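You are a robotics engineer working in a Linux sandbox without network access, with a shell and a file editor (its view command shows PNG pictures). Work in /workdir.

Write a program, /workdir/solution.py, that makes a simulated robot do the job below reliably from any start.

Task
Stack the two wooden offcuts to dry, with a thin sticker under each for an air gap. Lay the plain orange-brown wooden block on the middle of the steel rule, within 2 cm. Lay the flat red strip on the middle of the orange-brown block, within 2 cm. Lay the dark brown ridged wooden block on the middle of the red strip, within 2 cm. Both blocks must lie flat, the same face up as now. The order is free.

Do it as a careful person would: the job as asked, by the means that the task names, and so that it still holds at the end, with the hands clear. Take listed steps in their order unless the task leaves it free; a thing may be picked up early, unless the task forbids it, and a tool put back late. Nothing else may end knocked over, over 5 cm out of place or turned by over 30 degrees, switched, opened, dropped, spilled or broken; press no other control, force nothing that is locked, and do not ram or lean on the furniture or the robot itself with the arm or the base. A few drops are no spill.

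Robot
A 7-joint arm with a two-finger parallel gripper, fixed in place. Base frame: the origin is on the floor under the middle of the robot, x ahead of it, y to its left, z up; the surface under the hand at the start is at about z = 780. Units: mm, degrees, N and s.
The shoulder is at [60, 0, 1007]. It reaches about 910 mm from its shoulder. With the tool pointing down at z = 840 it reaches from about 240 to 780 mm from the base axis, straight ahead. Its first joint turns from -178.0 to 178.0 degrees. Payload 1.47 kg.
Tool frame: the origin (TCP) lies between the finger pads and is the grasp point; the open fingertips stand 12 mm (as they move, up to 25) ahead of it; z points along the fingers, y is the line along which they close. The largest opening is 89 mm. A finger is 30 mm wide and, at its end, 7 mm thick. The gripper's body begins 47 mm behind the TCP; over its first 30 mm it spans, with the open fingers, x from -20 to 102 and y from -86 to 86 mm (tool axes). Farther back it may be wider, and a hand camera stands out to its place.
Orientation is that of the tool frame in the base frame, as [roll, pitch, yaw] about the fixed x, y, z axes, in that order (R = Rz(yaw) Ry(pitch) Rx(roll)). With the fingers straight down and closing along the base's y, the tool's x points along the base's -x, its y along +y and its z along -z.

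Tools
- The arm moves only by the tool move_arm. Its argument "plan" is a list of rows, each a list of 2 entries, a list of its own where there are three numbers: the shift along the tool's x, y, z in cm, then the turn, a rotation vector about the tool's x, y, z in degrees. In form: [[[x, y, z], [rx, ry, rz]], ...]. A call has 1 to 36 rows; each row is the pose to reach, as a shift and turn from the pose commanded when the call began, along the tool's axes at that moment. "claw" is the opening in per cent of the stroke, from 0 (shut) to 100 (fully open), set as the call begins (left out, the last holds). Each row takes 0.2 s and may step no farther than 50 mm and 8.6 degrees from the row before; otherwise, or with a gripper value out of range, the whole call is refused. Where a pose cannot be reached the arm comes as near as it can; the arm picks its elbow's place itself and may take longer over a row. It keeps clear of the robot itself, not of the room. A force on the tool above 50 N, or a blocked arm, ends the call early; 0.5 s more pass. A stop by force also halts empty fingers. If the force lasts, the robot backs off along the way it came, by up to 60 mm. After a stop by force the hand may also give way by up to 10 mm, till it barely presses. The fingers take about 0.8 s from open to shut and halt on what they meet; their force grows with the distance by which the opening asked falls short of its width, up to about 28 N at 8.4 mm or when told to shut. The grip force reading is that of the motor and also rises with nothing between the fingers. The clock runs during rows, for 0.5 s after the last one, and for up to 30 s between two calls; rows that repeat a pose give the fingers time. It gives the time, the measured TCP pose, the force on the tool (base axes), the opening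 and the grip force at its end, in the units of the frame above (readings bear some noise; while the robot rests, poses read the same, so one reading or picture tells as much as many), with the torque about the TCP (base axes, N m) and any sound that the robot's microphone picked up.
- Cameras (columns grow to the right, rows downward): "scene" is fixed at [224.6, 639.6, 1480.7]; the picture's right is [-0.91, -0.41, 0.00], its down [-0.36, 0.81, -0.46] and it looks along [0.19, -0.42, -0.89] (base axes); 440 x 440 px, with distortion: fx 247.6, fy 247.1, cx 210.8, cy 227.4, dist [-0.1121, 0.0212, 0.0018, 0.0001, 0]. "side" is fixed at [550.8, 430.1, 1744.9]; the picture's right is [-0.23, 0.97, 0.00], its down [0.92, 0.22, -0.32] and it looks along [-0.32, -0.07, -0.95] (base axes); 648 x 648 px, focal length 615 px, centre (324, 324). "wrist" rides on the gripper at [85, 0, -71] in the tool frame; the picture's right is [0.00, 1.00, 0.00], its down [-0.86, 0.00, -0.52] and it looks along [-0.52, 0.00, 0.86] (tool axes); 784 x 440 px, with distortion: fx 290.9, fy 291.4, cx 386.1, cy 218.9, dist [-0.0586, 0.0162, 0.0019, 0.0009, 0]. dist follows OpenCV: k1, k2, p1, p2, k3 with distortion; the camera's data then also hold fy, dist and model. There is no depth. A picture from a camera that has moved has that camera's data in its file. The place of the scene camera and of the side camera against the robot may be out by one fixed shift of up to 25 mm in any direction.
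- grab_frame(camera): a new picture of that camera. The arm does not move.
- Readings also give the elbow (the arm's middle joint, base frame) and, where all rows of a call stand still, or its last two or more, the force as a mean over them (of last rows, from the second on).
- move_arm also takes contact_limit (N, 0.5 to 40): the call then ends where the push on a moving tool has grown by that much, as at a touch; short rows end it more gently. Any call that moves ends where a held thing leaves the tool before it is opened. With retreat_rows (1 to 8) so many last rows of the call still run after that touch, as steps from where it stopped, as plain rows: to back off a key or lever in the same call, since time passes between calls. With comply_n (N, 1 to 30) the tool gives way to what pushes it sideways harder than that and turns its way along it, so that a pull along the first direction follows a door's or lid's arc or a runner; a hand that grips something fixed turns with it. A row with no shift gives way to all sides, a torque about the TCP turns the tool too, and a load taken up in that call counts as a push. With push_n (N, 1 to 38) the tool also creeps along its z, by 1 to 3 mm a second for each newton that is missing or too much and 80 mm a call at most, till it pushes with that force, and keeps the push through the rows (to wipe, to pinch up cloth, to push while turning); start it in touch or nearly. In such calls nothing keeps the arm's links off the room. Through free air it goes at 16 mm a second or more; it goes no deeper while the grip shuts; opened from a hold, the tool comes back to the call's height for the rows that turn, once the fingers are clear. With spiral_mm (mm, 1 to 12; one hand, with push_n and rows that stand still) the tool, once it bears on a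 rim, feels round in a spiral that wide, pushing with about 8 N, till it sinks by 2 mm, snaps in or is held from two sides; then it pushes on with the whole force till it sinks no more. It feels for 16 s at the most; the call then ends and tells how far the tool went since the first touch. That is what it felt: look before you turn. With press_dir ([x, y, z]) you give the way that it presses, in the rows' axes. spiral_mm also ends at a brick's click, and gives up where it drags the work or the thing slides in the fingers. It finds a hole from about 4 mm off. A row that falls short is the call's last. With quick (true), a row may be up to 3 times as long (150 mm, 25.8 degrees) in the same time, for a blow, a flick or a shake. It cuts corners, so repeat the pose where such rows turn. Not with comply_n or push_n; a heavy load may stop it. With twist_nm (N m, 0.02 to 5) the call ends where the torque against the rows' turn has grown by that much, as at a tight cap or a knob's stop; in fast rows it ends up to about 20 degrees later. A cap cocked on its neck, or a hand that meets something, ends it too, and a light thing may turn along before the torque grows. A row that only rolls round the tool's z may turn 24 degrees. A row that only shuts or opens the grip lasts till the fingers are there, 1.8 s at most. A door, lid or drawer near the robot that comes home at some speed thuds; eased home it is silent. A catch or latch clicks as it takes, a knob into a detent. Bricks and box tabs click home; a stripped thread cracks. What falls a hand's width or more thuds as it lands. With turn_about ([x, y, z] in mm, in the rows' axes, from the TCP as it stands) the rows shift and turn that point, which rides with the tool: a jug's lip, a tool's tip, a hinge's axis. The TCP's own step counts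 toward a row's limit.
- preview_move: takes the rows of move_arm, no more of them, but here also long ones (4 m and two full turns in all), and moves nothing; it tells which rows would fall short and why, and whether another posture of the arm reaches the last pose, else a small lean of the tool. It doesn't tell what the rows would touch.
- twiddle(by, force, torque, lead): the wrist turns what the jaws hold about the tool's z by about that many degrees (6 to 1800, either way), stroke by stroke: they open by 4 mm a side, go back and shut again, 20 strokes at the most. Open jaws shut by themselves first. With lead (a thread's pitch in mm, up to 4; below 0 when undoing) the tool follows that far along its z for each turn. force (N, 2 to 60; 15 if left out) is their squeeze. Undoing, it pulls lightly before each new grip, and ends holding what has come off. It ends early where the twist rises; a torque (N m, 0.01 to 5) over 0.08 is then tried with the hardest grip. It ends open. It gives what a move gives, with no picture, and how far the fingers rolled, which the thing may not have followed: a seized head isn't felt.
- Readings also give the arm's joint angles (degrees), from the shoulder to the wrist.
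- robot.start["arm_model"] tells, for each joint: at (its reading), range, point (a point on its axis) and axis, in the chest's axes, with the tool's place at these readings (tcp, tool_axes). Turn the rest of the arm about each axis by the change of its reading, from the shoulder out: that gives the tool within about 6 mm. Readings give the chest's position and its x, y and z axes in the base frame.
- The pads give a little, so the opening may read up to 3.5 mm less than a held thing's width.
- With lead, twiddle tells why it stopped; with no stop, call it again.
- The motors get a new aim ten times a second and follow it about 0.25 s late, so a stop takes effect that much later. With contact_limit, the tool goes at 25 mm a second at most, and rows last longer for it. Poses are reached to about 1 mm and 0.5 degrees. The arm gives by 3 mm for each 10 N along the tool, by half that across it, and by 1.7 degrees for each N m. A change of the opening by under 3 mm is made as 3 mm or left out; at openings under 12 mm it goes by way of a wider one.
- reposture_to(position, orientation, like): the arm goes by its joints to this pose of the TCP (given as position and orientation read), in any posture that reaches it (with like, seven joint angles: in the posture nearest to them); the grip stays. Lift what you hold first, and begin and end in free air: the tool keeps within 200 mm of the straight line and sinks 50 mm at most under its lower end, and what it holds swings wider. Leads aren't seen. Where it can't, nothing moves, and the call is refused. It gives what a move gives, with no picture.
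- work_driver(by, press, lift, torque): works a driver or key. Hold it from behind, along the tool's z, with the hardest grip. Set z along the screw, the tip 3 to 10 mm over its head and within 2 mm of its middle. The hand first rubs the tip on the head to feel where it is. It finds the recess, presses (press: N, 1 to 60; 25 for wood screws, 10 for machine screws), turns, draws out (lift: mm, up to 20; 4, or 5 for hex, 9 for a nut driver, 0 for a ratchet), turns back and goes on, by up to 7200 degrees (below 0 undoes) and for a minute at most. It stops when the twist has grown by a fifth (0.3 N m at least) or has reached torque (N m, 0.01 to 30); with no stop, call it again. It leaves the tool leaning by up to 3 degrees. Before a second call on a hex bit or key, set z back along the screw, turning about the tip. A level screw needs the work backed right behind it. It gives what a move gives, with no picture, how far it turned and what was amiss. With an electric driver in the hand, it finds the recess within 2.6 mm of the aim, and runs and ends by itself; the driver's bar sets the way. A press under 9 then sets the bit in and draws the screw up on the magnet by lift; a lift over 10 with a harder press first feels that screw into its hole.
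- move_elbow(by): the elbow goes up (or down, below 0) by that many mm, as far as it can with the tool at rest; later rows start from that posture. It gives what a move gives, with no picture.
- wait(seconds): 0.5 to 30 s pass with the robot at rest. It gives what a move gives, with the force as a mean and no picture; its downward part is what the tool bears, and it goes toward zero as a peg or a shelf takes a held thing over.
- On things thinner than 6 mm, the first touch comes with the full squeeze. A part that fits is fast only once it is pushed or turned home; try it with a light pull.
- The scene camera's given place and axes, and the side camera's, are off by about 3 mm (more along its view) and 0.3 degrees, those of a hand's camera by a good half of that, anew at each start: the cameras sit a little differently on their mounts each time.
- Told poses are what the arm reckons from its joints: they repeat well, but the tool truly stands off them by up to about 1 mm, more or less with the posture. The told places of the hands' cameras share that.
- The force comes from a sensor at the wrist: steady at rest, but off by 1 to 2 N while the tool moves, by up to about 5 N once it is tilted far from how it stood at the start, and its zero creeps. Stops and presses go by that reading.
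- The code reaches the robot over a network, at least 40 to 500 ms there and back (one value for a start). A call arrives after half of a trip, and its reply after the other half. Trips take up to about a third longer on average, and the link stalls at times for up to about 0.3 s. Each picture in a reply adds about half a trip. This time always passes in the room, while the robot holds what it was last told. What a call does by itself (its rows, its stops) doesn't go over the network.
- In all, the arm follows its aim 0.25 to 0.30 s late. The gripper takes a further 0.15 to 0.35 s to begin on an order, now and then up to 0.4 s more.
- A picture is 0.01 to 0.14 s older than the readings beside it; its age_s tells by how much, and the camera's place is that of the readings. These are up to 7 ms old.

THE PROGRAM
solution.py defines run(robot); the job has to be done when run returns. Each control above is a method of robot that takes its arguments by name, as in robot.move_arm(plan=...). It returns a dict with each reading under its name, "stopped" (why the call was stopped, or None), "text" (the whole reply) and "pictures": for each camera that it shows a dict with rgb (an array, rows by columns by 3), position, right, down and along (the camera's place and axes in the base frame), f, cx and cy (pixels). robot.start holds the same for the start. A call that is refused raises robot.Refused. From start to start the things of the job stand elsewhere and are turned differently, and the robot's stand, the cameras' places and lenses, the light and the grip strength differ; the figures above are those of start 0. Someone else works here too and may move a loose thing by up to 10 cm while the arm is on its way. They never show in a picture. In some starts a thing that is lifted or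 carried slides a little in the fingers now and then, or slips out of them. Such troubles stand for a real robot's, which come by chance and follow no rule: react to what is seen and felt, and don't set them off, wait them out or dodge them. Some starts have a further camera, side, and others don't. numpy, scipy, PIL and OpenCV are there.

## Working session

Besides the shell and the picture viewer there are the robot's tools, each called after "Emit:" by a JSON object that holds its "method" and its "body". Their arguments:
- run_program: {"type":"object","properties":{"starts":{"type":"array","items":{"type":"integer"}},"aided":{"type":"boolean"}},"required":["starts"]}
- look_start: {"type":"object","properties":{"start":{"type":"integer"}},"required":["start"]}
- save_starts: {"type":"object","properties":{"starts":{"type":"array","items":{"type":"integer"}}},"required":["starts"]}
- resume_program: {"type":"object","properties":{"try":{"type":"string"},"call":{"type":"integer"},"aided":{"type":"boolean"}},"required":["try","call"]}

Start 0 reads:
t: 0.0
position: [450.3, 107.4, 993.9]
orientation: [-180.0, 0.0, 179.9]
wrist_force: [0.0, 0.0, 0.0]
wrist_torque: [0.0, 0.0, 0.0]
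width: 88.7
finger_force: 0.1
joint angles: [95.0, -39.7, -63.9, 124.1, -35.9, 78.6, -134.2]
elbow: [122.0, -164.8, 1247.0]
chest position: [-0.1, 0.0, 1007.0]
chest axes: [[1.0, -0.0002, 0.0], [0.0002, 1.0, 0.0], [0.0, 0.0, 1.0]]
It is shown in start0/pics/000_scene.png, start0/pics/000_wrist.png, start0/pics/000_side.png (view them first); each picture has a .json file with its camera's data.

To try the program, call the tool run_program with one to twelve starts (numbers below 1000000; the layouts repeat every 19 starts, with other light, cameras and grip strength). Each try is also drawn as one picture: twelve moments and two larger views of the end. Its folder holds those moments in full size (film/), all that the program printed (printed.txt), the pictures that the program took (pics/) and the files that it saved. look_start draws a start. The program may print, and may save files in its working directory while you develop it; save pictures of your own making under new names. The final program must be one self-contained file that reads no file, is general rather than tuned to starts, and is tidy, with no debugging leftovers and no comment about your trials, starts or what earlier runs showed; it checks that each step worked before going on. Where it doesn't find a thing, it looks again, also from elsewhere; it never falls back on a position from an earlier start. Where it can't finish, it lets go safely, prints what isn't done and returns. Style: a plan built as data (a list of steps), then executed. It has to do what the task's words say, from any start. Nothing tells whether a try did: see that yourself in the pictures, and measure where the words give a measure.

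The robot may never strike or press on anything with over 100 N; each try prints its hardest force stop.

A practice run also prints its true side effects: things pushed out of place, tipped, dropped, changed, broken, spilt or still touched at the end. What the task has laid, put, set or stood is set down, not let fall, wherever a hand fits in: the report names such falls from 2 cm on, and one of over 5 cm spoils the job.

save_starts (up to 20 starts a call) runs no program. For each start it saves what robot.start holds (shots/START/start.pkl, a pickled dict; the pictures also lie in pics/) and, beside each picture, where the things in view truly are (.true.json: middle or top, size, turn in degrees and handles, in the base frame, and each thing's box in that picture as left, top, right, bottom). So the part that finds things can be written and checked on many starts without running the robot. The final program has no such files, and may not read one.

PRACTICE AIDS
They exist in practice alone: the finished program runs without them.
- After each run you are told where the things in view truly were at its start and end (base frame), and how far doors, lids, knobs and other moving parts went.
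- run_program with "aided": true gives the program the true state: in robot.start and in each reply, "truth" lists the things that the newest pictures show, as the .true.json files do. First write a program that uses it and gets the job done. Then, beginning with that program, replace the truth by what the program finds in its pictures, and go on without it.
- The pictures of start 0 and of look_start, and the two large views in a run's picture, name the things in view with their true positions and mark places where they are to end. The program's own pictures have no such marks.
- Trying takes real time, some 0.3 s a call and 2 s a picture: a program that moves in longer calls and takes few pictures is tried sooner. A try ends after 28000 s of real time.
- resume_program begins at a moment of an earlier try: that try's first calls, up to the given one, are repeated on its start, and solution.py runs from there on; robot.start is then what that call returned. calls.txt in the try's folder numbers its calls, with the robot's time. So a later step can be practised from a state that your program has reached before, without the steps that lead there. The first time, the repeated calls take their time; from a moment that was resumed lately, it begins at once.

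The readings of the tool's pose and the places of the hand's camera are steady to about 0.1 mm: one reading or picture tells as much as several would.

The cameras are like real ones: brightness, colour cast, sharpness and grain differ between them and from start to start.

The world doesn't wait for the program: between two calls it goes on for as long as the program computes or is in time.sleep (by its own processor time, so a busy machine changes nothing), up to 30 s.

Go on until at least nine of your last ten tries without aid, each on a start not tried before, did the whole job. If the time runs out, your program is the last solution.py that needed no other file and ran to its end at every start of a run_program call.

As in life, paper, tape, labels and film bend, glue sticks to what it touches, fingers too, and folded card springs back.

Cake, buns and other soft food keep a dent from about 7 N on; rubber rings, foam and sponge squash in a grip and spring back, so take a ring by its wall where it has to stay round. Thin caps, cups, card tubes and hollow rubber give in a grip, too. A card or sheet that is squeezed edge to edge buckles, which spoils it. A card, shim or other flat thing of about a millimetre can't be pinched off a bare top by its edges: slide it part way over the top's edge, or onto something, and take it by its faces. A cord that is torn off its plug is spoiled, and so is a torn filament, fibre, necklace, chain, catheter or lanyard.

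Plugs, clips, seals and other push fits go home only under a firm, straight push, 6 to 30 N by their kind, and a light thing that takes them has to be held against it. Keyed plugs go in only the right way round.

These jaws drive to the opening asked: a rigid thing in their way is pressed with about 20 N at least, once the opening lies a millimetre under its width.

```bash
cd /workdir; ls -laR . | head -50; cat start0/pics/*.json; nproc; free -g; python3 -V; pip list 2>/dev/null
```

```text
.:
total 16
drwxr-xr-x  4 agent agent 4096 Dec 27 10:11 .
drwxr-xr-x 22 root  root  4096 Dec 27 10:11 ..
drwxr-xr-x  2 agent agent 4096 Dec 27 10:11 pics
drwxr-xr-x  3 agent agent 4096 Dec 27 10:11 start0

./pics:
total 8
drwxr-xr-x 2 agent agent 4096 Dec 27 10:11 .
drwxr-xr-x 4 agent agent 4096 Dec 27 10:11 ..

./start0:
total 12
drwxr-xr-x 3 agent agent 4096 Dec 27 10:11 .
drwxr-xr-x 4 agent agent 4096 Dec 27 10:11 ..
drwxr-xr-x 2 agent agent 4096 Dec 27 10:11 pics

./start0/pics:
total 1464
drwxr-xr-x 2 agent agent   4096 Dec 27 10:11 .
drwxr-xr-x 3 agent agent   4096 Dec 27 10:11 ..
-rw-r--r-- 1 agent agent    274 Jan  1  1970 000_scene.json
-rw-r--r-- 1 agent agent 310980 Jan  1  1970 000_scene.png
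-rw-r--r-- 1 agent agent    195 Jan  1  1970 000_side.json
-rw-r--r-- 1 agent agent 686579 Jan  1  1970 000_side.png
-rw-r--r-- 1 agent agent    273 Jan  1  1970 000_wrist.json
-rw-r--r-- 1 agent agent 478815 Jan  1  1970 000_wrist.png
{"position": [224.6, 639.6, 1480.7], "right": [-0.9138, -0.4062, 0.0], "down": [-0.3614, 0.8131, -0.4563], "along": [0.1853, -0.417, -0.8898], "f": 247.6, "cx": 210.8, "cy": 227.4, "fy": 247.1, "dist": [-0.1121, 0.0212, 0.0018, 0.0001, 0], "model": "radial", "age_s": 0.041}{"position": [550.8, 430.1, 1744.9], "right": [-0.2287, 0.9735, 0.0], "down": [0.9211, 0.2164, -0.3236], "along": [-0.3151, -0.074, -0.9462], "f": 615.2, "cx": 324.0, "cy": 324.0, "age_s": 0.041}{"position": [366.2, 107.6, 1065.2], "right": [0.0008, 1.0, -0.0005], "down": [0.8557, -0.0005, 0.5175], "along": [0.5175, -0.0008, -0.8557], "f": 290.9, "cx": 386.1, "cy": 218.9, "fy": 291.4, "dist": [-0.0586, 0.0162, 0.0019, 0.0009, 0], "model": "radial", "age_s": 0.044}2
               total        used        free      shared  buff/cache   available
Mem:               3           0           3           0           0           3
Swap:              0           0           0
Python 3.13.15
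```

View /workdir/start0/pics/000_scene.png

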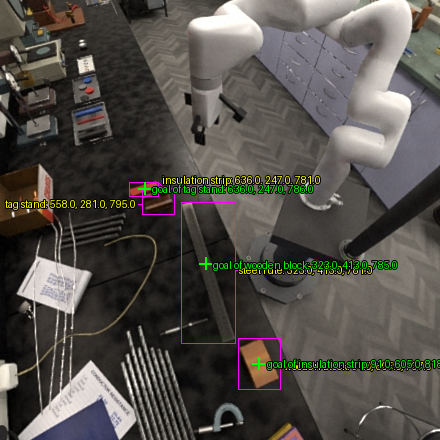

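View /workdir/start0/pics/000_wrist.png

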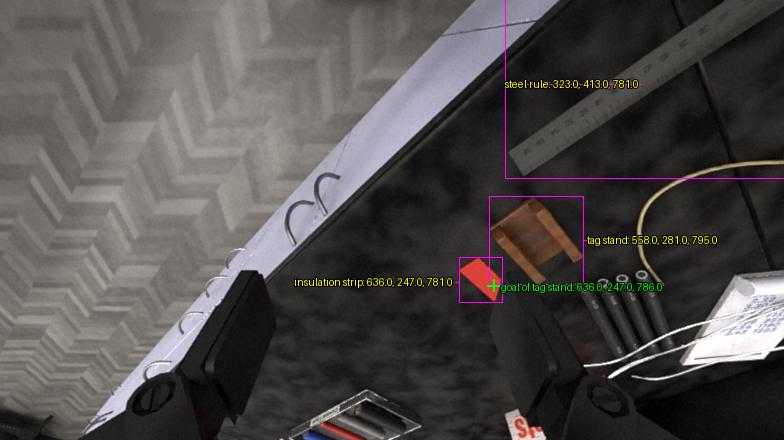

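View /workdir/start0/pics/000_side.png

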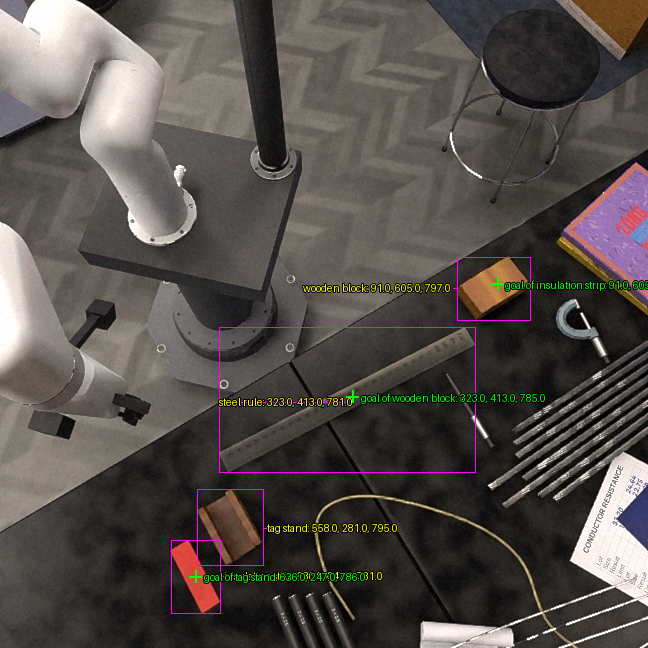

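Emit:
{"method": "save_starts", "body": {"starts": [0,1,2,3,4,5,6,7,8,9,10,11,12,13,14,15,16,17,18]}}

```text
shots/0: start.pkl, pics/000_scene.true.json, pics/000_wrist.true.json, pics/000_side.true.json
shots/1: start.pkl, pics/000_scene.true.json, pics/000_wrist.true.json, pics/000_side.true.json
shots/2: start.pkl, pics/000_scene.true.json, pics/000_wrist.true.json, pics/000_side.true.json
shots/3: start.pkl, pics/000_scene.true.json, pics/000_wrist.true.json, pics/000_side.true.json
shots/4: start.pkl, pics/000_scene.true.json, pics/000_wrist.true.json, pics/000_side.true.json
shots/5: start.pkl, pics/000_scene.true.json, pics/000_wrist.true.json, pics/000_side.true.json
shots/6: start.pkl, pics/000_scene.true.json, pics/000_wrist.true.json, pics/000_side.true.json
shots/7: start.pkl, pics/000_scene.true.json, pics/000_wrist.true.json, pics/000_side.true.json
shots/8: start.pkl, pics/000_scene.true.json, pics/000_wrist.true.json, pics/000_side.true.json
shots/9: start.pkl, pics/000_scene.true.json, pics/000_wrist.true.json, pics/000_side.true.json
shots/10: start.pkl, pics/000_scene.true.json, pics/000_wrist.true.json, pics/000_side.true.json
shots/11: start.pkl, pics/000_scene.true.json, pics/000_wrist.true.json, pics/000_side.true.json
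shots/12: start.pkl, pics/000_scene.true.json, pics/000_wrist.true.json, pics/000_side.true.json
shots/13: start.pkl, pics/000_scene.true.json, pics/000_wrist.true.json, pics/000_side.true.json
shots/14: start.pkl, pics/000_scene.true.json, pics/000_wrist.true.json, pics/000_side.true.json
shots/15: start.pkl, pics/000_scene.true.json, pics/000_wrist.true.json, pics/000_side.true.json
shots/16: start.pkl, pics/000_scene.true.json, pics/000_wrist.true.json, pics/000_side.true.json
shots/17: start.pkl, pics/000_scene.true.json, pics/000_wrist.true.json, pics/000_side.true.json
shots/18: start.pkl, pics/000_scene.true.json, pics/000_wrist.true.json, pics/000_side.true.json
```

```bash
cd /workdir; cat shots/0/pics/*.true.json; echo; python3 -c "
import pickle,numpy as np
s=pickle.load(open('shots/0/start.pkl','rb'))
for k,v in s.items():
    if k=='pictures':
        for c,p in v.items(): print(c,{a:(b if a!='rgb' else b.shape) for a,b in p.items()})
    else: print(k,repr(v))
import cv2,scipy;print(cv2.__version__,scipy.__version__,np.__version__)
"
```

```text
{"time_s": 0.0, "things": [{"name": "wooden block", "centre": [91.0, 605.0, 797.0], "size": [60.0, 100.0, 35.0], "yaw": 45.0, "tilt": 0, "foot_top_z": [780.0, 815.0], "box": [238, 338, 280, 389]}, {"name": "steel rule", "centre": [323.0, 413.0, 781.0], "size": [450.0, 34.0, 2.0], "yaw": -49.0, "tilt": 0, "foot_top_z": [780.0, 782.0], "box": [181, 202, 235, 343]}, {"name": "insulation strip", "centre": [636.0, 247.0, 781.0], "size": [100.0, 30.0, 3.0], "yaw": 45.0, "tilt": 0, "foot_top_z": [780.0, 783.0], "box": [129, 182, 158, 196]}, {"name": "tag stand", "centre": [558.0, 281.0, 795.0], "size": [90.0, 60.0, 30.0], "yaw": 45.0, "tilt": 0, "foot_top_z": [780.0, 810.0], "box": [142, 188, 174, 214]}]}{"time_s": 0.0,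 "things": [{"name": "wooden block", "centre": [91.0, 605.0, 797.0], "size": [60.0, 100.0, 35.0], "yaw": 45.0, "tilt": 0, "foot_top_z": [780.0, 815.0], "box": [457, 257, 530, 320]}, {"name": "steel rule", "centre": [323.0, 413.0, 781.0], "size": [450.0, 34.0, 2.0], "yaw": -49.0, "tilt": 0, "foot_top_z": [780.0, 782.0], "box": [219, 327, 475, 472]}, {"name": "insulation strip", "centre": [636.0, 247.0, 781.0], "size": [100.0, 30.0, 3.0], "yaw": 45.0, "tilt": 0, "foot_top_z": [780.0, 783.0], "box": [171, 540, 220, 613]}, {"name": "tag stand", "centre": [558.0, 281.0, 795.0], "size": [90.0, 60.0, 30.0], "yaw": 45.0, "tilt": 0, "foot_top_z": [780.0, 810.0], "box": [197, 489, 263, 565]}]}{"time_s": 0.0, "things": [{"name": "wooden block", "centre": [91.0, 605.0, 797.0], "size": [60.0, 100.0, 35.0], "yaw": 45.0, "tilt": 0, "foot_top_z": [780.0, 815.0]}, {"name": "steel rule", "centre": [323.0, 413.0, 781.0], "size": [450.0, 34.0, 2.0], "yaw": -49.0, "tilt": 0, "foot_top_z": [780.0, 782.0], "box": [505, -9, 792, 178]}, {"name": "insulation strip", "centre": [636.0, 247.0, 781.0], "size": [100.0, 30.0, 3.0], "yaw": 45.0, "tilt": 0, "foot_top_z": [780.0, 783.0], "box": [459, 257, 502, 302]}, {"name": "tag stand", "centre": [558.0, 281.0, 795.0], "size": [90.0, 60.0, 30.0], "yaw": 45.0, "tilt": 0, "foot_top_z": [780.0, 810.0], "box": [489, 196, 583, 284]}]}
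stopped None
text 't: 0.0\nposition: [450.3, 107.4, 993.9]\norientation: [-180.0, 0.0, 179.9]\nwrist_force: [0.0, 0.0, 0.0]\nwrist_torque: [0.0, 0.0, 0.0]\nwidth: 88.7\nfinger_force: 0.1\njoint angles: [95.0, -39.7, -63.9, 124.1, -35.9, 78.6, -134.2]\nelbow: [122.0, -164.8, 1247.0]\nchest position: [-0.1, 0.0, 1007.0]\nchest axes: [[1.0, -0.0002, 0.0], [0.0002, 1.0, 0.0], [0.0, 0.0, 1.0]]'
t 0.0
position [450.3, 107.4, 993.9]
orientation [-180.0, 0.0, 179.9]
wrist_force [0.0, 0.0, 0.0]
wrist_torque [0.0, 0.0, 0.0]
width 88.7
finger_force 0.1
joint angles [95.0, -39.7, -63.9, 124.1, -35.9, 78.6, -134.2]
elbow [122.0, -164.8, 1247.0]
chest position [-0.1, 0.0, 1007.0]
chest axes [[1.0, -0.0002, 0.0], [0.0002, 1.0, 0.0], [0.0, 0.0, 1.0]]
scene {'position': array([ 224.6,  639.6, 1480.7]), 'right': array([-0.9138, -0.4062,  0.    ]), 'down': array([-0.3614,  0.8131, -0.4563]), 'along': array([ 0.1853, -0.417 , -0.8898]), 'f': 247.6, 'cx': 210.8, 'cy': 227.4, 'fy': 247.1, 'dist': array([-1.121e-01,  2.120e-02,  1.800e-03,  1.000e-04,  0.000e+00]), 'model': 'radial', 'age_s': 0.041, 'rgb': (440, 440, 3)}
wrist {'position': array([ 366.2,  107.6, 1065.2]), 'right': array([ 8.e-04,  1.e+00, -5.e-04]), 'down': array([ 8.557e-01, -5.000e-04,  5.175e-01]), 'along': array([ 5.175e-01, -8.000e-04, -8.557e-01]), 'f': 290.9, 'cx': 386.1, 'cy': 218.9, 'fy': 291.4, 'dist': array([-0.0586,  0.0162,  0.0019,  0.0009,  0.    ]), 'model': 'radial', 'age_s': 0.044, 'rgb': (440, 784, 3)}
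side {'position': array([ 550.8,  430.1, 1744.9]), 'right': array([-0.2287,  0.9735,  0.    ]), 'down': array([ 0.9211,  0.2164, -0.3236]), 'along': array([-0.3151, -0.074 , -0.9462]), 'f': 615.2, 'cx': 324.0, 'cy': 324.0, 'age_s': 0.041, 'rgb': (648, 648, 3)}
arm_model {'at': [95.04, -39.74, -63.86, 124.14, -35.86, 78.57, -134.19], 'range': [[-175.0, 175.0], [-116.0, 118.0], [-175.0, 175.0], [-3.0, 181.0], [-175.0, 175.0], [-95.0, 178.0], [-175.0, 175.0]], 'point': [[60.0, 0.0, 0.0], [60.0, 0.0, 0.0], [76.4, -186.6, 225.3], [121.8, -164.7, 240.1], [397.3, 53.0, 233.7], [397.3, 53.0, 233.7], [450.3, 107.3, 136.7]], 'axis': [[0.0, 0.0, 1.0], [-0.9961, -0.0878, 0.0], [0.0561, -0.6368, 0.769], [-0.4995, 0.649, 0.5739], [0.684, 0.702, -0.1985], [-0.7163, 0.6978, -0.0003], [0.0, -0.0005, -1.0]], 'slides': [False, False, False, False, False, False, False], 'tcp': [450.3, 107.3, -13.1], 'tool_axes': [[-1.0, 0.0011, 0.0], [0.0011, 1.0, -0.0005], [0.0, -0.0005, -1.0]]}
4.12.0 1.16.1 2.3.5
```

```bash
cd /workdir; python3 -c "
import pickle,json,glob,numpy as np
for i in range(19):
    s=pickle.load(open(f'shots/{i}/start.pkl','rb'))
    print(i,s['position'],s['orientation'],s['chest position'] if 'chest position' in s else '',[(c,p['rgb'].shape,p['position'],p['f']) for c,p in s['pictures'].items()])
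    seen={}
    for f in glob.glob(f'shots/{i}/pics/*.true.json'):
        t=json.load(open(f))
        for o in (t if isinstance(t,list) else t['things']):
            seen.setdefault(o['name'],[o,[]])[1].append(f.split('_')[-1].split('.')[0])
    for n,(o,c) in sorted(seen.items()): print('    ',{k:v for k,v in o.items() if k!='box'},c)
"
```

```text
0 [450.3, 107.4, 993.9] [-180.0, 0.0, 179.9] [-0.1, 0.0, 1007.0] [('scene', (440, 440, 3), array([ 224.6,  639.6, 1480.7]), 247.6), ('wrist', (440, 784, 3), array([ 366.2,  107.6, 1065.2]), 290.9), ('side', (648, 648, 3), array([ 550.8,  430.1, 1744.9]), 615.2)]
     {'name': 'insulation strip', 'centre': [636.0, 247.0, 781.0], 'size': [100.0, 30.0, 3.0], 'yaw': 45.0, 'tilt': 0, 'foot_top_z': [780.0, 783.0]} ['wrist', 'side', 'scene']
     {'name': 'steel rule', 'centre': [323.0, 413.0, 781.0], 'size': [450.0, 34.0, 2.0], 'yaw': -49.0, 'tilt': 0, 'foot_top_z': [780.0, 782.0]} ['wrist', 'side', 'scene']
     {'name': 'tag stand', 'centre': [558.0, 281.0, 795.0], 'size': [90.0, 60.0, 30.0], 'yaw': 45.0, 'tilt': 0, 'foot_top_z': [780.0, 810.0]} ['wrist', 'side', 'scene']
     {'name': 'wooden block', 'centre': [91.0, 605.0, 797.0], 'size': [60.0, 100.0, 35.0], 'yaw': 45.0, 'tilt': 0, 'foot_top_z': [780.0, 815.0]} ['wrist', 'side', 'scene']
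1 [246.1, 362.6, 1089.4] [180.0, 0.0, 179.8] [0.1, -0.1, 1007.1] [('scene', (440, 440, 3), array([ 390.3,  489.8, 1322.3]), 252.3), ('wrist', (440, 784, 3), array([ 161.4,  362.6, 1160.5]), 290.9), ('side', (648, 648, 3), array([ 198.4,  563.6, 1797.1]), 540.7)]
     {'name': 'insulation strip', 'centre': [602.0, 115.0, 781.0], 'size': [100.0, 30.0, 3.0], 'yaw': 45.0, 'tilt': 0, 'foot_top_z': [780.0, 783.0]} ['wrist', 'side', 'scene']
     {'name': 'marker pen', 'centre': [195.0, 637.0, 785.0], 'size': [134.0, 11.0, 10.0], 'yaw': 42.0, 'tilt': 0, 'foot_top_z': [780.0, 790.0]} ['wrist', 'side', 'scene']
     {'name': 'steel rule', 'centre': [217.0, 448.0, 781.0], 'size': [450.0, 34.0, 2.0], 'yaw': -49.0, 'tilt': 0, 'foot_top_z': [780.0, 782.0]} ['wrist', 'side', 'scene']
     {'name': 'tag stand', 'centre': [420.0, 267.0, 795.0], 'size': [90.0, 60.0, 30.0], 'yaw': 45.0, 'tilt': 0, 'foot_top_z': [780.0, 810.0]} ['wrist', 'side', 'scene']
     {'name': 'wooden block', 'centre': [-1.0, 625.0, 797.0], 'size': [60.0, 100.0, 35.0], 'yaw': 45.0, 'tilt': 0, 'foot_top_z': [780.0, 815.0]} ['wrist', 'side', 'scene']
2 [250.4, 337.5, 1020.5] [-179.9, 0.0, 179.9] [-0.1, 0.0, 1007.0] [('scene', (440, 440, 3), array([ 392.5,  495.6, 1319.5]), 222.8), ('wrist', (440, 784, 3), array([ 166.2,  338. , 1091.8]), 290.9), ('side', (648, 648, 3), array([ 300.6,  490.4, 1806.7]), 515.9)]
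     {'name': 'insulation strip', 'centre': [618.0, 290.0, 781.0], 'size': [100.0, 30.0, 3.0], 'yaw': 45.0, 'tilt': 0, 'foot_top_z': [780.0, 783.0]} ['wrist', 'side', 'scene']
     {'name': 'marker pen', 'centre': [231.0, 672.0, 785.0], 'size': [134.0, 11.0, 10.0], 'yaw': 42.0, 'tilt': 0, 'foot_top_z': [780.0, 790.0]} ['wrist', 'side', 'scene']
     {'name': 'steel rule', 'centre': [252.0, 484.0, 781.0], 'size': [450.0, 34.0, 2.0], 'yaw': -49.0, 'tilt': 0, 'foot_top_z': [780.0, 782.0]} ['wrist', 'side', 'scene']
     {'name': 'tag stand', 'centre': [481.0, 392.0, 795.0], 'size': [90.0, 60.0, 30.0], 'yaw': 45.0, 'tilt': 0, 'foot_top_z': [780.0, 810.0]} ['wrist', 'side', 'scene']
     {'name': 'wooden block', 'centre': [20.0, 697.0, 797.0], 'size': [60.0, 100.0, 35.0], 'yaw': 45.0, 'tilt': 0, 'foot_top_z': [780.0, 815.0]} ['wrist', 'side', 'scene']
3 [138.1, 375.8, 1086.0] [-179.8, 0.0, -179.9] [0.1, -0.2, 1007.0] [('scene', (440, 440, 3), array([  63.4,  640.9, 1324. ]), 222.0), ('wrist', (440, 784, 3), array([  52. ,  375.2, 1157.5]), 290.9), ('side', (648, 648, 3), array([ 413.8,  418.4, 1739.2]), 661.3)]
     {'name': 'insulation strip', 'centre': [681.0, 307.0, 781.0], 'size': [100.0, 30.0, 3.0], 'yaw': 45.0, 'tilt': 0, 'foot_top_z': [780.0, 783.0]} ['wrist', 'side', 'scene']
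     {'name': 'marker pen', 'centre': [301.0, 601.0, 785.0], 'size': [134.0, 11.0, 10.0], 'yaw': 42.0, 'tilt': 0, 'foot_top_z': [780.0, 790.0]} ['wrist', 'side', 'scene']
     {'name': 'steel rule', 'centre': [346.0, 308.0, 781.0], 'size': [450.0, 34.0, 2.0], 'yaw': 145.0, 'tilt': 0, 'foot_top_z': [780.0, 782.0]} ['wrist', 'side', 'scene']
     {'name': 'tag stand', 'centre': [399.0, 423.0, 795.0], 'size': [90.0, 60.0, 30.0], 'yaw': 45.0, 'tilt': 0, 'foot_top_z': [780.0, 810.0]} ['wrist', 'side', 'scene']
     {'name': 'wooden block', 'centre': [323.0, 506.0, 797.0], 'size': [60.0, 100.0, 35.0], 'yaw': 45.0, 'tilt': 0, 'foot_top_z': [780.0, 815.0]} ['wrist', 'side', 'scene']
4 [401.5, 151.1, 1023.5] [-180.0, 0.1, 180.0] [-0.0, 0.0, 1006.9] [('scene', (440, 440, 3), array([  62.4,  641.4, 1323.1]), 222.3), ('wrist', (440, 784, 3), array([ 315.7,  151.6, 1094.3]), 290.9), ('side', (648, 648, 3), array([ 487. ,  643.2, 1746.4]), 592.6)]
     {'name': 'insulation strip', 'centre': [662.0, 335.0, 781.0], 'size': [100.0, 30.0, 3.0], 'yaw': 45.0, 'tilt': 0, 'foot_top_z': [780.0, 783.0]} ['wrist', 'side', 'scene']
     {'name': 'steel rule', 'centre': [448.0, 288.0, 781.0], 'size': [450.0, 34.0, 2.0], 'yaw': -49.0, 'tilt': 0, 'foot_top_z': [780.0, 782.0]} ['wrist', 'side', 'scene']
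     {'name': 'tag stand', 'centre': [532.0, 336.0, 795.0], 'size': [90.0, 60.0, 30.0], 'yaw': 45.0, 'tilt': 0, 'foot_top_z': [780.0, 810.0]} ['wrist', 'side', 'scene']
     {'name': 'wooden block', 'centre': [93.0, 564.0, 797.0], 'size': [60.0, 100.0, 35.0], 'yaw': 45.0, 'tilt': 0, 'foot_top_z': [780.0, 815.0]} ['wrist', 'side', 'scene']
5 [28.4, 382.5, 1015.7] [179.9, 0.0, 180.0] [0.1, -0.1, 1007.0] [('scene', (440, 440, 3), array([ 391.7,  490.4, 1321.5]), 250.1), ('wrist', (440, 784, 3), array([ -56.7,  383.3, 1086.9]), 290.9), ('side', (648, 648, 3), array([ 386.7,   80.2, 1666.6]), 680.4)]
     {'name': 'insulation strip', 'centre': [580.0, 212.0, 781.0], 'size': [100.0, 30.0, 3.0], 'yaw': 45.0, 'tilt': 0, 'foot_top_z': [780.0, 783.0]} ['wrist', 'side', 'scene']
     {'name': 'steel rule', 'centre': [352.0, 352.0, 781.0], 'size': [450.0, 34.0, 2.0], 'yaw': -47.0, 'tilt': 0, 'foot_top_z': [780.0, 782.0]} ['wrist', 'side', 'scene']
     {'name': 'tag stand', 'centre': [486.0, 339.0, 795.0], 'size': [90.0, 60.0, 30.0], 'yaw': 45.0, 'tilt': 0, 'foot_top_z': [780.0, 810.0]} ['wrist', 'side', 'scene']
     {'name': 'wooden block', 'centre': [265.0, 538.0, 797.0], 'size': [60.0, 100.0, 35.0], 'yaw': 45.0, 'tilt': 0, 'foot_top_z': [780.0, 815.0]} ['wrist', 'side', 'scene']
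6 [462.8, -5.2, 1036.0] [-179.8, 0.0, 180.0] [0.1, -0.0, 1006.9] [('scene', (440, 440, 3), array([ 227.3,  634.4, 1324.9]), 224.8), ('wrist', (440, 784, 3), array([ 377.8,   -5.7, 1107.2]), 290.9), ('side', (648, 648, 3), array([ 757.3,  -73.8, 1804. ]), 482.0)]
     {'name': 'black cable cutting', 'centre': [762.0, -149.0, 788.0], 'size': [200.0, 17.0, 16.0], 'yaw': -7.0, 'tilt': 0, 'foot_top_z': [780.0, 796.0]} ['wrist', 'wrist', 'wrist', 'wrist', 'side', 'side', 'side', 'side', 'scene', 'scene', 'scene', 'scene']
     {'name': 'charger lead', 'centre': [763.0, 105.0, 785.0], 'corners': [[1012.0, 240.0, 846.0], [594.0, -5.0, 782.0], [705.0, -60.0, 782.0], [1012.0, 240.0, 846.0]], 'top_z': 846.0} ['wrist', 'side', 'scene']
     {'name': 'insulation strip', 'centre': [450.0, -443.0, 781.0], 'size': [100.0, 30.0, 3.0], 'yaw': 0.0, 'tilt': 0, 'foot_top_z': [780.0, 783.0]} ['wrist', 'side', 'scene']
     {'name': 'marker pen', 'centre': [588.0, 262.0, 785.0], 'size': [134.0, 11.0, 10.0], 'yaw': -3.0, 'tilt': 0, 'foot_top_z': [780.0, 790.0]} ['wrist', 'side', 'scene']
     {'name': 'steel rule', 'centre': [471.0, 114.0, 781.0], 'size': [450.0, 34.0, 2.0], 'yaw': -94.0, 'tilt': 0, 'foot_top_z': [780.0, 782.0]} ['wrist', 'side', 'scene']
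     {'name': 'tag stand', 'centre': [597.0, -149.0, 795.0], 'size': [90.0, 60.0, 30.0], 'yaw': 0.0, 'tilt': 0, 'foot_top_z': [780.0, 810.0]} ['wrist', 'side', 'scene']
     {'name': 'wooden block', 'centre': [406.0, 451.0, 797.0], 'size': [60.0, 100.0, 35.0], 'yaw': 0.0, 'tilt': 0, 'foot_top_z': [780.0, 815.0]} ['wrist', 'side', 'scene']
7 [302.7, 433.5, 1010.5] [180.0, 0.0, 180.0] [-0.1, -0.0, 1006.9] [('scene', (440, 440, 3), array([ 392.9, -632.9, 1486.1]), 204.9), ('wrist', (440, 784, 3), array([ 216.8,  433.8, 1082. ]), 290.9), ('side', (648, 648, 3), array([ 239.3,  522.9, 1803. ]), 529.9)]
     {'name': 'bent wire', 'centre': [585.0, 725.0, 795.0], 'size': [89.0, 555.0, 36.0], 'yaw': 45.0, 'tilt': 1, 'foot_top_z': [774.0, 816.0]} ['wrist', 'side', 'scene']
     {'name': 'black cable cutting', 'centre': [637.0, 527.0, 788.0], 'size': [200.0, 17.0, 16.0], 'yaw': 38.0, 'tilt': 0, 'foot_top_z': [780.0, 796.0]} ['wrist', 'wrist', 'wrist', 'wrist', 'side', 'side', 'side', 'side', 'scene', 'scene', 'scene', 'scene']
     {'name': 'charger lead', 'centre': [465.0, 685.0, 785.0], 'corners': [[546.0, 956.0, 846.0], [424.0, 487.0, 782.0], [541.0, 527.0, 782.0], [546.0, 956.0, 846.0]], 'top_z': 846.0} ['wrist', 'side', 'scene']
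     {'name': 'insulation strip', 'centre': [638.0, 423.0, 781.0], 'size': [100.0, 30.0, 3.0], 'yaw': 45.0, 'tilt': 0, 'foot_top_z': [780.0, 783.0]} ['wrist', 'side', 'scene']
     {'name': 'marker pen', 'centre': [231.0, 672.0, 785.0], 'size': [134.0, 11.0, 10.0], 'yaw': 42.0, 'tilt': 0, 'foot_top_z': [780.0, 790.0]} ['wrist', 'side', 'scene']
     {'name': 'steel rule', 'centre': [252.0, 484.0, 781.0], 'size': [450.0, 34.0, 2.0], 'yaw': -49.0, 'tilt': 0, 'foot_top_z': [780.0, 782.0]} ['wrist', 'side', 'scene']
     {'name': 'tag stand', 'centre': [510.0, 363.0, 795.0], 'size': [90.0, 60.0, 30.0], 'yaw': 45.0, 'tilt': 0, 'foot_top_z': [780.0, 810.0]} ['wrist', 'side', 'scene']
     {'name': 'wooden block', 'centre': [33.0, 597.0, 797.0], 'size': [60.0, 100.0, 35.0], 'yaw': 45.0, 'tilt': 0, 'foot_top_z': [780.0, 815.0]} ['wrist', 'side', 'scene']
8 [117.2, 390.1, 1082.8] [180.0, 0.0, 179.9] [0.1, -0.1, 1007.0] [('scene', (440, 440, 3), array([ 220.9,  640.9, 1319.7]), 185.0), ('wrist', (440, 784, 3), array([  32.3,  389.1, 1154.3]), 290.9), ('side', (648, 648, 3), array([ 410.9,  383. , 1826.9]), 501.8)]
     {'name': 'insulation strip', 'centre': [620.0, 12.0, 781.0], 'size': [100.0, 30.0, 3.0], 'yaw': 45.0, 'tilt': 0, 'foot_top_z': [780.0, 783.0]} ['wrist', 'side', 'scene']
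     {'name': 'marker pen', 'centre': [231.0, 601.0, 785.0], 'size': [134.0, 11.0, 10.0], 'yaw': 42.0, 'tilt': 0, 'foot_top_z': [780.0, 790.0]} ['wrist', 'side', 'scene']
     {'name': 'steel rule', 'centre': [278.0, 356.0, 781.0], 'size': [450.0, 34.0, 2.0], 'yaw': 134.0, 'tilt': 0, 'foot_top_z': [780.0, 782.0]} ['wrist', 'side', 'scene']
     {'name': 'tag stand', 'centre': [529.0, 312.0, 795.0], 'size': [90.0, 60.0, 30.0], 'yaw': 45.0, 'tilt': 0, 'foot_top_z': [780.0, 810.0]} ['wrist', 'side', 'scene']
     {'name': 'wooden block', 'centre': [122.0, 627.0, 797.0], 'size': [60.0, 100.0, 35.0], 'yaw': 45.0, 'tilt': 0, 'foot_top_z': [780.0, 815.0]} ['wrist', 'side', 'scene']
9 [266.9, 368.8, 1101.0] [-180.0, 0.0, 179.9] [-0.0, 0.1, 1007.0] [('scene', (440, 440, 3), array([ 221.9,  636.6, 1322. ]), 223.5), ('wrist', (440, 784, 3), array([ 182.8,  369.1, 1172.2]), 290.9), ('side', (648, 648, 3), array([ 328. ,  448.1, 1780. ]), 539.7)]
     {'name': 'charger lead', 'centre': [465.0, 614.0, 785.0], 'corners': [[546.0, 885.0, 846.0], [424.0, 416.0, 782.0], [541.0, 456.0, 782.0], [546.0, 885.0, 846.0]], 'top_z': 846.0} ['wrist', 'side', 'scene']
     {'name': 'insulation strip', 'centre': [547.0, 68.0, 781.0], 'size': [100.0, 30.0, 3.0], 'yaw': 45.0, 'tilt': 0, 'foot_top_z': [780.0, 783.0]} ['wrist', 'side', 'scene']
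     {'name': 'marker pen', 'centre': [231.0, 601.0, 785.0], 'size': [134.0, 11.0, 10.0], 'yaw': 42.0, 'tilt': 0, 'foot_top_z': [780.0, 790.0]} ['wrist', 'side', 'scene']
     {'name': 'steel rule', 'centre': [333.0, 263.0, 781.0], 'size': [450.0, 34.0, 2.0], 'yaw': 148.0, 'tilt': 0, 'foot_top_z': [780.0, 782.0]} ['wrist', 'side', 'scene']
     {'name': 'tag stand', 'centre': [527.0, 320.0, 795.0], 'size': [90.0, 60.0, 30.0], 'yaw': 45.0, 'tilt': 0, 'foot_top_z': [780.0, 810.0]} ['wrist', 'side', 'scene']
     {'name': 'wooden block', 'centre': [76.0, 542.0, 797.0], 'size': [60.0, 100.0, 35.0], 'yaw': 45.0, 'tilt': 0, 'foot_top_z': [780.0, 815.0]} ['wrist', 'side', 'scene']
10 [276.0, 300.5, 1044.9] [179.9, 0.0, 180.0] [0.0, -0.1, 1006.9] [('scene', (440, 440, 3), array([ 399.8,  639.8, 1320.2]), 189.0), ('wrist', (440, 784, 3), array([ 191.1,  299.4, 1116.1]), 290.9), ('side', (648, 648, 3), array([ 241.8,  560.7, 1783.6]), 554.4)]
     {'name': 'insulation strip', 'centre': [625.0, 48.0, 781.0], 'size': [100.0, 30.0, 3.0], 'yaw': 45.0, 'tilt': 0, 'foot_top_z': [780.0, 783.0]} ['wrist', 'side', 'scene']
     {'name': 'marker pen', 'centre': [301.0, 601.0, 785.0], 'size': [134.0, 11.0, 10.0], 'yaw': 42.0, 'tilt': 0, 'foot_top_z': [780.0, 790.0]} ['wrist', 'side', 'scene']
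     {'name': 'steel rule', 'centre': [376.0, 312.0, 781.0], 'size': [450.0, 34.0, 2.0], 'yaw': 136.0, 'tilt': 0, 'foot_top_z': [780.0, 782.0]} ['wrist', 'side', 'scene']
     {'name': 'tag stand', 'centre': [552.0, 297.0, 795.0], 'size': [90.0, 60.0, 30.0], 'yaw': 45.0, 'tilt': 0, 'foot_top_z': [780.0, 810.0]} ['wrist', 'side', 'scene']
     {'name': 'wooden block', 'centre': [239.0, 659.0, 797.0], 'size': [60.0, 100.0, 35.0], 'yaw': 45.0, 'tilt': 0, 'foot_top_z': [780.0, 815.0]} ['wrist', 'side', 'scene']
11 [208.7, 395.1, 1035.7] [-180.0, 0.0, -180.0] [0.0, 0.1, 1006.9] [('scene', (440, 440, 3), array([ 392.7,  639.2, 1481.6]), 211.6), ('wrist', (440, 784, 3), array([ 124.4,  395.1, 1106.8]), 290.9), ('side', (648, 648, 3), array([ 431.6,  208.7, 1741.5]), 700.5)]
     {'name': 'hand micrometer', 'centre': [116.0, 745.0, 788.0], 'size': [78.0, 59.0, 23.0], 'yaw': 33.0, 'tilt': 0, 'foot_top_z': [777.0, 799.0]} ['wrist', 'side', 'scene']
     {'name': 'insulation strip', 'centre': [525.0, 138.0, 781.0], 'size': [100.0, 30.0, 3.0], 'yaw': 45.0, 'tilt': 0, 'foot_top_z': [780.0, 783.0]} ['wrist', 'side', 'scene']
     {'name': 'marker pen', 'centre': [301.0, 601.0, 785.0], 'size': [134.0, 11.0, 10.0], 'yaw': 42.0, 'tilt': 0, 'foot_top_z': [780.0, 790.0]} ['wrist', 'side', 'scene']
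     {'name': 'steel rule', 'centre': [354.0, 358.0, 781.0], 'size': [450.0, 34.0, 2.0], 'yaw': -39.0, 'tilt': 0, 'foot_top_z': [780.0, 782.0]} ['wrist', 'side', 'scene']
     {'name': 'tag stand', 'centre': [447.0, 387.0, 795.0], 'size': [90.0, 60.0, 30.0], 'yaw': 45.0, 'tilt': 0, 'foot_top_z': [780.0, 810.0]} ['wrist', 'side', 'scene']
     {'name': 'wooden block', 'centre': [219.0, 621.0, 797.0], 'size': [60.0, 100.0, 35.0], 'yaw': 45.0, 'tilt': 0, 'foot_top_z': [780.0, 815.0]} ['wrist', 'side', 'scene']
12 [227.8, 449.6, 1012.0] [-180.0, 0.0, 180.0] [-0.0, 0.3, 1007.0] [('scene', (440, 440, 3), array([ 223.4,  638.1, 1481.2]), 211.7), ('wrist', (440, 784, 3), array([ 143.2,  448.9, 1083.3]), 290.9), ('side', (648, 648, 3), array([ 275.2,  407.1, 1775.4]), 545.9)]
     {'name': 'charger lead', 'centre': [501.0, 649.0, 785.0], 'corners': [[581.0, 921.0, 846.0], [459.0, 452.0, 782.0], [577.0, 491.0, 782.0], [581.0, 921.0, 846.0]], 'top_z': 846.0} ['wrist', 'side', 'scene']
     {'name': 'hand micrometer', 'centre': [80.0, 780.0, 788.0], 'size': [78.0, 59.0, 23.0], 'yaw': 33.0, 'tilt': 0, 'foot_top_z': [777.0, 799.0]} ['wrist', 'side', 'scene']
     {'name': 'insulation strip', 'centre': [557.0, 124.0, 781.0], 'size': [100.0, 30.0, 3.0], 'yaw': 45.0, 'tilt': 0, 'foot_top_z': [780.0, 783.0]} ['wrist', 'side', 'scene']
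     {'name': 'marker pen', 'centre': [266.0, 637.0, 785.0], 'size': [134.0, 11.0, 10.0], 'yaw': 42.0, 'tilt': 0, 'foot_top_z': [780.0, 790.0]} ['wrist', 'side', 'scene']
     {'name': 'steel rule', 'centre': [288.0, 448.0, 781.0], 'size': [450.0, 34.0, 2.0], 'yaw': -49.0, 'tilt': 0, 'foot_top_z': [780.0, 782.0]} ['wrist', 'side', 'scene']
     {'name': 'tag stand', 'centre': [511.0, 365.0, 795.0], 'size': [90.0, 60.0, 30.0], 'yaw': 45.0, 'tilt': 0, 'foot_top_z': [780.0, 810.0]} ['wrist', 'side', 'scene']
     {'name': 'wooden block', 'centre': [79.0, 558.0, 797.0], 'size': [60.0, 100.0, 35.0], 'yaw': 45.0, 'tilt': 0, 'foot_top_z': [780.0, 815.0]} ['wrist', 'side', 'scene']
13 [325.9, 330.4, 1025.3] [180.0, 0.0, -180.0] [0.2, 0.2, 1006.9] [('scene', (440, 440, 3), array([ 218.8,  639.5, 1320.3]), 205.4), ('wrist', (440, 784, 3), array([ 241.5,  329.9, 1096.6]), 290.9), ('side', (648, 648, 3), array([ 395.2,  321.7, 1790.1]), 560.7)]
     {'name': 'black cable cutting', 'centre': [680.0, 469.0, 788.0], 'size': [200.0, 17.0, 16.0], 'yaw': 38.0, 'tilt': 0, 'foot_top_z': [780.0, 796.0]} ['wrist', 'side', 'scene']
     {'name': 'charger lead', 'centre': [501.0, 649.0, 785.0], 'corners': [[581.0, 921.0, 846.0], [459.0, 452.0, 782.0], [577.0, 491.0, 782.0], [581.0, 921.0, 846.0]], 'top_z': 846.0} ['wrist', 'side', 'scene']
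     {'name': 'insulation strip', 'centre': [607.0, 177.0, 781.0], 'size': [100.0, 30.0, 3.0], 'yaw': 45.0, 'tilt': 0, 'foot_top_z': [780.0, 783.0]} ['wrist', 'side', 'scene']
     {'name': 'marker pen', 'centre': [266.0, 637.0, 785.0], 'size': [134.0, 11.0, 10.0], 'yaw': 42.0, 'tilt': 0, 'foot_top_z': [780.0, 790.0]} ['wrist', 'side', 'scene']
     {'name': 'steel rule', 'centre': [342.0, 310.0, 781.0], 'size': [450.0, 34.0, 2.0], 'yaw': -42.0, 'tilt': 0, 'foot_top_z': [780.0, 782.0]} ['wrist', 'side', 'scene']
     {'name': 'tag stand', 'centre': [521.0, 375.0, 795.0], 'size': [90.0, 60.0, 30.0], 'yaw': 45.0, 'tilt': 0, 'foot_top_z': [780.0, 810.0]} ['wrist', 'side', 'scene']
     {'name': 'wooden block', 'centre': [137.0, 676.0, 797.0], 'size': [60.0, 100.0, 35.0], 'yaw': 45.0, 'tilt': 0, 'foot_top_z': [780.0, 815.0]} ['wrist', 'side', 'scene']
14 [364.1, 286.2, 1096.0] [180.0, 0.0, 180.0] [0.2, 0.0, 1006.9] [('scene', (440, 440, 3), array([ 394.2,  490.5, 1480.6]), 245.0), ('wrist', (440, 784, 3), array([ 279.4,  285.4, 1167.5]), 290.9), ('side', (648, 648, 3), array([ 502.5,  300.3, 1820.5]), 513.6)]
     {'name': 'insulation strip', 'centre': [684.0, 173.0, 781.0], 'size': [100.0, 30.0, 3.0], 'yaw': 45.0, 'tilt': 0, 'foot_top_z': [780.0, 783.0]} ['wrist', 'side', 'scene']
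     {'name': 'steel rule', 'centre': [323.0, 484.0, 781.0], 'size': [450.0, 34.0, 2.0], 'yaw': -49.0, 'tilt': 0, 'foot_top_z': [780.0, 782.0]} ['wrist', 'side', 'scene']
     {'name': 'tag stand', 'centre': [522.0, 303.0, 795.0], 'size': [90.0, 60.0, 30.0], 'yaw': 45.0, 'tilt': 0, 'foot_top_z': [780.0, 810.0]} ['wrist', 'side', 'scene']
     {'name': 'wooden block', 'centre': [44.0, 666.0, 797.0], 'size': [60.0, 100.0, 35.0], 'yaw': 45.0, 'tilt': 0, 'foot_top_z': [780.0, 815.0]} ['wrist', 'side', 'scene']
15 [453.0, 96.0, 1082.3] [179.9, 0.1, 179.9] [-0.2, -0.1, 1007.0] [('scene', (440, 440, 3), array([  52. ,  491.6, 1479.5]), 198.4), ('wrist', (440, 784, 3), array([ 367.1,   95.4, 1153.4]), 290.9), ('side', (648, 648, 3), array([  18.5,  124.6, 1704.6]), 705.0)]
     {'name': 'insulation strip', 'centre': [421.0, 230.0, 781.0], 'size': [100.0, 30.0, 3.0], 'yaw': 45.0, 'tilt': 0, 'foot_top_z': [780.0, 783.0]} ['wrist', 'side', 'scene']
     {'name': 'steel rule', 'centre': [253.0, 420.0, 781.0], 'size': [450.0, 34.0, 2.0], 'yaw': -48.0, 'tilt': 0, 'foot_top_z': [780.0, 782.0]} ['wrist', 'side', 'scene']
     {'name': 'tag stand', 'centre': [371.0, 413.0, 795.0], 'size': [90.0, 60.0, 30.0], 'yaw': 45.0, 'tilt': 0, 'foot_top_z': [780.0, 810.0]} ['wrist', 'side', 'scene']
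     {'name': 'wooden block', 'centre': [144.0, 638.0, 797.0], 'size': [60.0, 100.0, 35.0], 'yaw': 45.0, 'tilt': 0, 'foot_top_z': [780.0, 815.0]} ['wrist', 'side', 'scene']
16 [185.3, 347.7, 1089.0] [-180.0, 0.0, 180.0] [0.1, 0.3, 1007.1] [('scene', (440, 440, 3), array([ 395.6, -627.6, 1333. ]), 267.1), ('wrist', (440, 784, 3), array([  99.5,  347.6, 1160.1]), 290.9), ('side', (648, 648, 3), array([ 386.4,  272.2, 1836.6]), 496.4)]
     {'name': 'insulation strip', 'centre': [656.0, 182.0, 781.0], 'size': [100.0, 30.0, 3.0], 'yaw': 45.0, 'tilt': 0, 'foot_top_z': [780.0, 783.0]} ['wrist', 'side', 'scene']
     {'name': 'marker pen', 'centre': [231.0, 672.0, 785.0], 'size': [134.0, 11.0, 10.0], 'yaw': 42.0, 'tilt': 0, 'foot_top_z': [780.0, 790.0]} ['wrist', 'side', 'scene']
     {'name': 'steel rule', 'centre': [252.0, 484.0, 781.0], 'size': [450.0, 34.0, 2.0], 'yaw': -49.0, 'tilt': 0, 'foot_top_z': [780.0, 782.0]} ['wrist', 'side', 'scene']
     {'name': 'tag stand', 'centre': [491.0, 368.0, 795.0], 'size': [90.0, 60.0, 30.0], 'yaw': 45.0, 'tilt': 0, 'foot_top_z': [780.0, 810.0]} ['wrist', 'side', 'scene']
     {'name': 'wooden block', 'centre': [132.0, 745.0, 797.0], 'size': [60.0, 100.0, 35.0], 'yaw': 45.0, 'tilt': 0, 'foot_top_z': [780.0, 815.0]} ['wrist', 'side', 'scene']
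17 [396.1, 358.2, 1078.8] [180.0, 0.1, 179.9] [0.0, 0.1, 1007.1] [('scene', (440, 440, 3), array([  57.5,  644. , 1479.9]), 234.5), ('wrist', (440, 784, 3), array([ 311.4,  357.8, 1150. ]), 290.9), ('side', (648, 648, 3), array([ 575.8,  480.9, 1790.3]), 525.2)]
     {'name': 'black cable cutting', 'centre': [680.0, 539.0, 788.0], 'size': [200.0, 17.0, 16.0], 'yaw': 38.0, 'tilt': 0, 'foot_top_z': [780.0, 796.0]} ['wrist', 'wrist', 'side', 'side', 'scene', 'scene']
     {'name': 'insulation strip', 'centre': [530.0, 185.0, 781.0], 'size': [100.0, 30.0, 3.0], 'yaw': 45.0, 'tilt': 0, 'foot_top_z': [780.0, 783.0]} ['wrist', 'side', 'scene']
     {'name': 'steel rule', 'centre': [288.0, 519.0, 781.0], 'size': [450.0, 34.0, 2.0], 'yaw': -49.0, 'tilt': 0, 'foot_top_z': [780.0, 782.0]} ['wrist', 'side', 'scene']
     {'name': 'tag stand', 'centre': [513.0, 416.0, 795.0], 'size': [90.0, 60.0, 30.0], 'yaw': 45.0, 'tilt': 0, 'foot_top_z': [780.0, 810.0]} ['wrist', 'side', 'scene']
     {'name': 'wooden block', 'centre': [-2.0, 719.0, 797.0], 'size': [60.0, 100.0, 35.0], 'yaw': 45.0, 'tilt': 0, 'foot_top_z': [780.0, 815.0]} ['wrist', 'side', 'scene']
18 [176.3, 379.2, 1011.3] [-179.9, 0.0, 179.9] [-0.2, -0.1, 1007.2] [('scene', (440, 440, 3), array([  51.6,  637.6, 1481.4]), 238.3), ('wrist', (440, 784, 3), array([  91.7,  378.7, 1082.3]), 290.9), ('side', (648, 648, 3), array([ 598.5,  177.7, 1759.8]), 530.6)]
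     {'name': 'hand micrometer', 'centre': [116.0, 745.0, 788.0], 'size': [78.0, 59.0, 23.0], 'yaw': 33.0, 'tilt': 0, 'foot_top_z': [777.0, 799.0]} ['wrist', 'side', 'scene']
     {'name': 'insulation strip', 'centre': [688.0, 190.0, 781.0], 'size': [100.0, 30.0, 3.0], 'yaw': 45.0, 'tilt': 0, 'foot_top_z': [780.0, 783.0]} ['wrist', 'side', 'scene']
     {'name': 'marker pen', 'centre': [301.0, 601.0, 785.0], 'size': [134.0, 11.0, 10.0], 'yaw': 42.0, 'tilt': 0, 'foot_top_z': [780.0, 790.0]} ['wrist', 'side', 'scene']
     {'name': 'steel rule', 'centre': [261.0, 487.0, 781.0], 'size': [450.0, 34.0, 2.0], 'yaw': 135.0, 'tilt': 0, 'foot_top_z': [780.0, 782.0]} ['wrist', 'side', 'scene']
     {'name': 'tag stand', 'centre': [564.0, 338.0, 795.0], 'size': [90.0, 60.0, 30.0], 'yaw': 45.0, 'tilt': 0, 'foot_top_z': [780.0, 810.0]} ['wrist', 'side', 'scene']
     {'name': 'wooden block', 'centre': [64.0, 581.0, 797.0], 'size': [60.0, 100.0, 35.0], 'yaw': 45.0, 'tilt': 0, 'foot_top_z': [780.0, 815.0]} ['wrist', 'side', 'scene']
```

```bash
cd /workdir; mkdir -p tmp; python3 -c "
import pickle,numpy as np,cv2
for cam,sz in (('side',(480,480)),('scene',(440,440)),('wrist',(490,275))):
    ims=[]
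    for i in range(19):
        s=pickle.load(open(f'shots/{i}/start.pkl','rb'))
        im=cv2.resize(s['pictures'][cam]['rgb'][:,:,::-1].copy(),sz,interpolation=cv2.INTER_AREA)
        cv2.putText(im,str(i),(5,25),0,0.9,(0,255,0),2)
        ims.append(im)
    ims.append(ims[0]*0)
    if cam=='wrist':
        cv2.imwrite(f'tmp/m_{cam}.png',np.vstack([np.hstack(ims[r*4:r*4+4]) for r in range(5)]))
    else:
      for h in range(2):
        q=ims[h*10:h*10+10]+[ims[-1]]*2
        cv2.imwrite(f'tmp/m_{cam}{h}.png',np.vstack([np.hstack(q[r*4:r*4+4]) for r in range(3)]))
"
```

```text
(no output)
```

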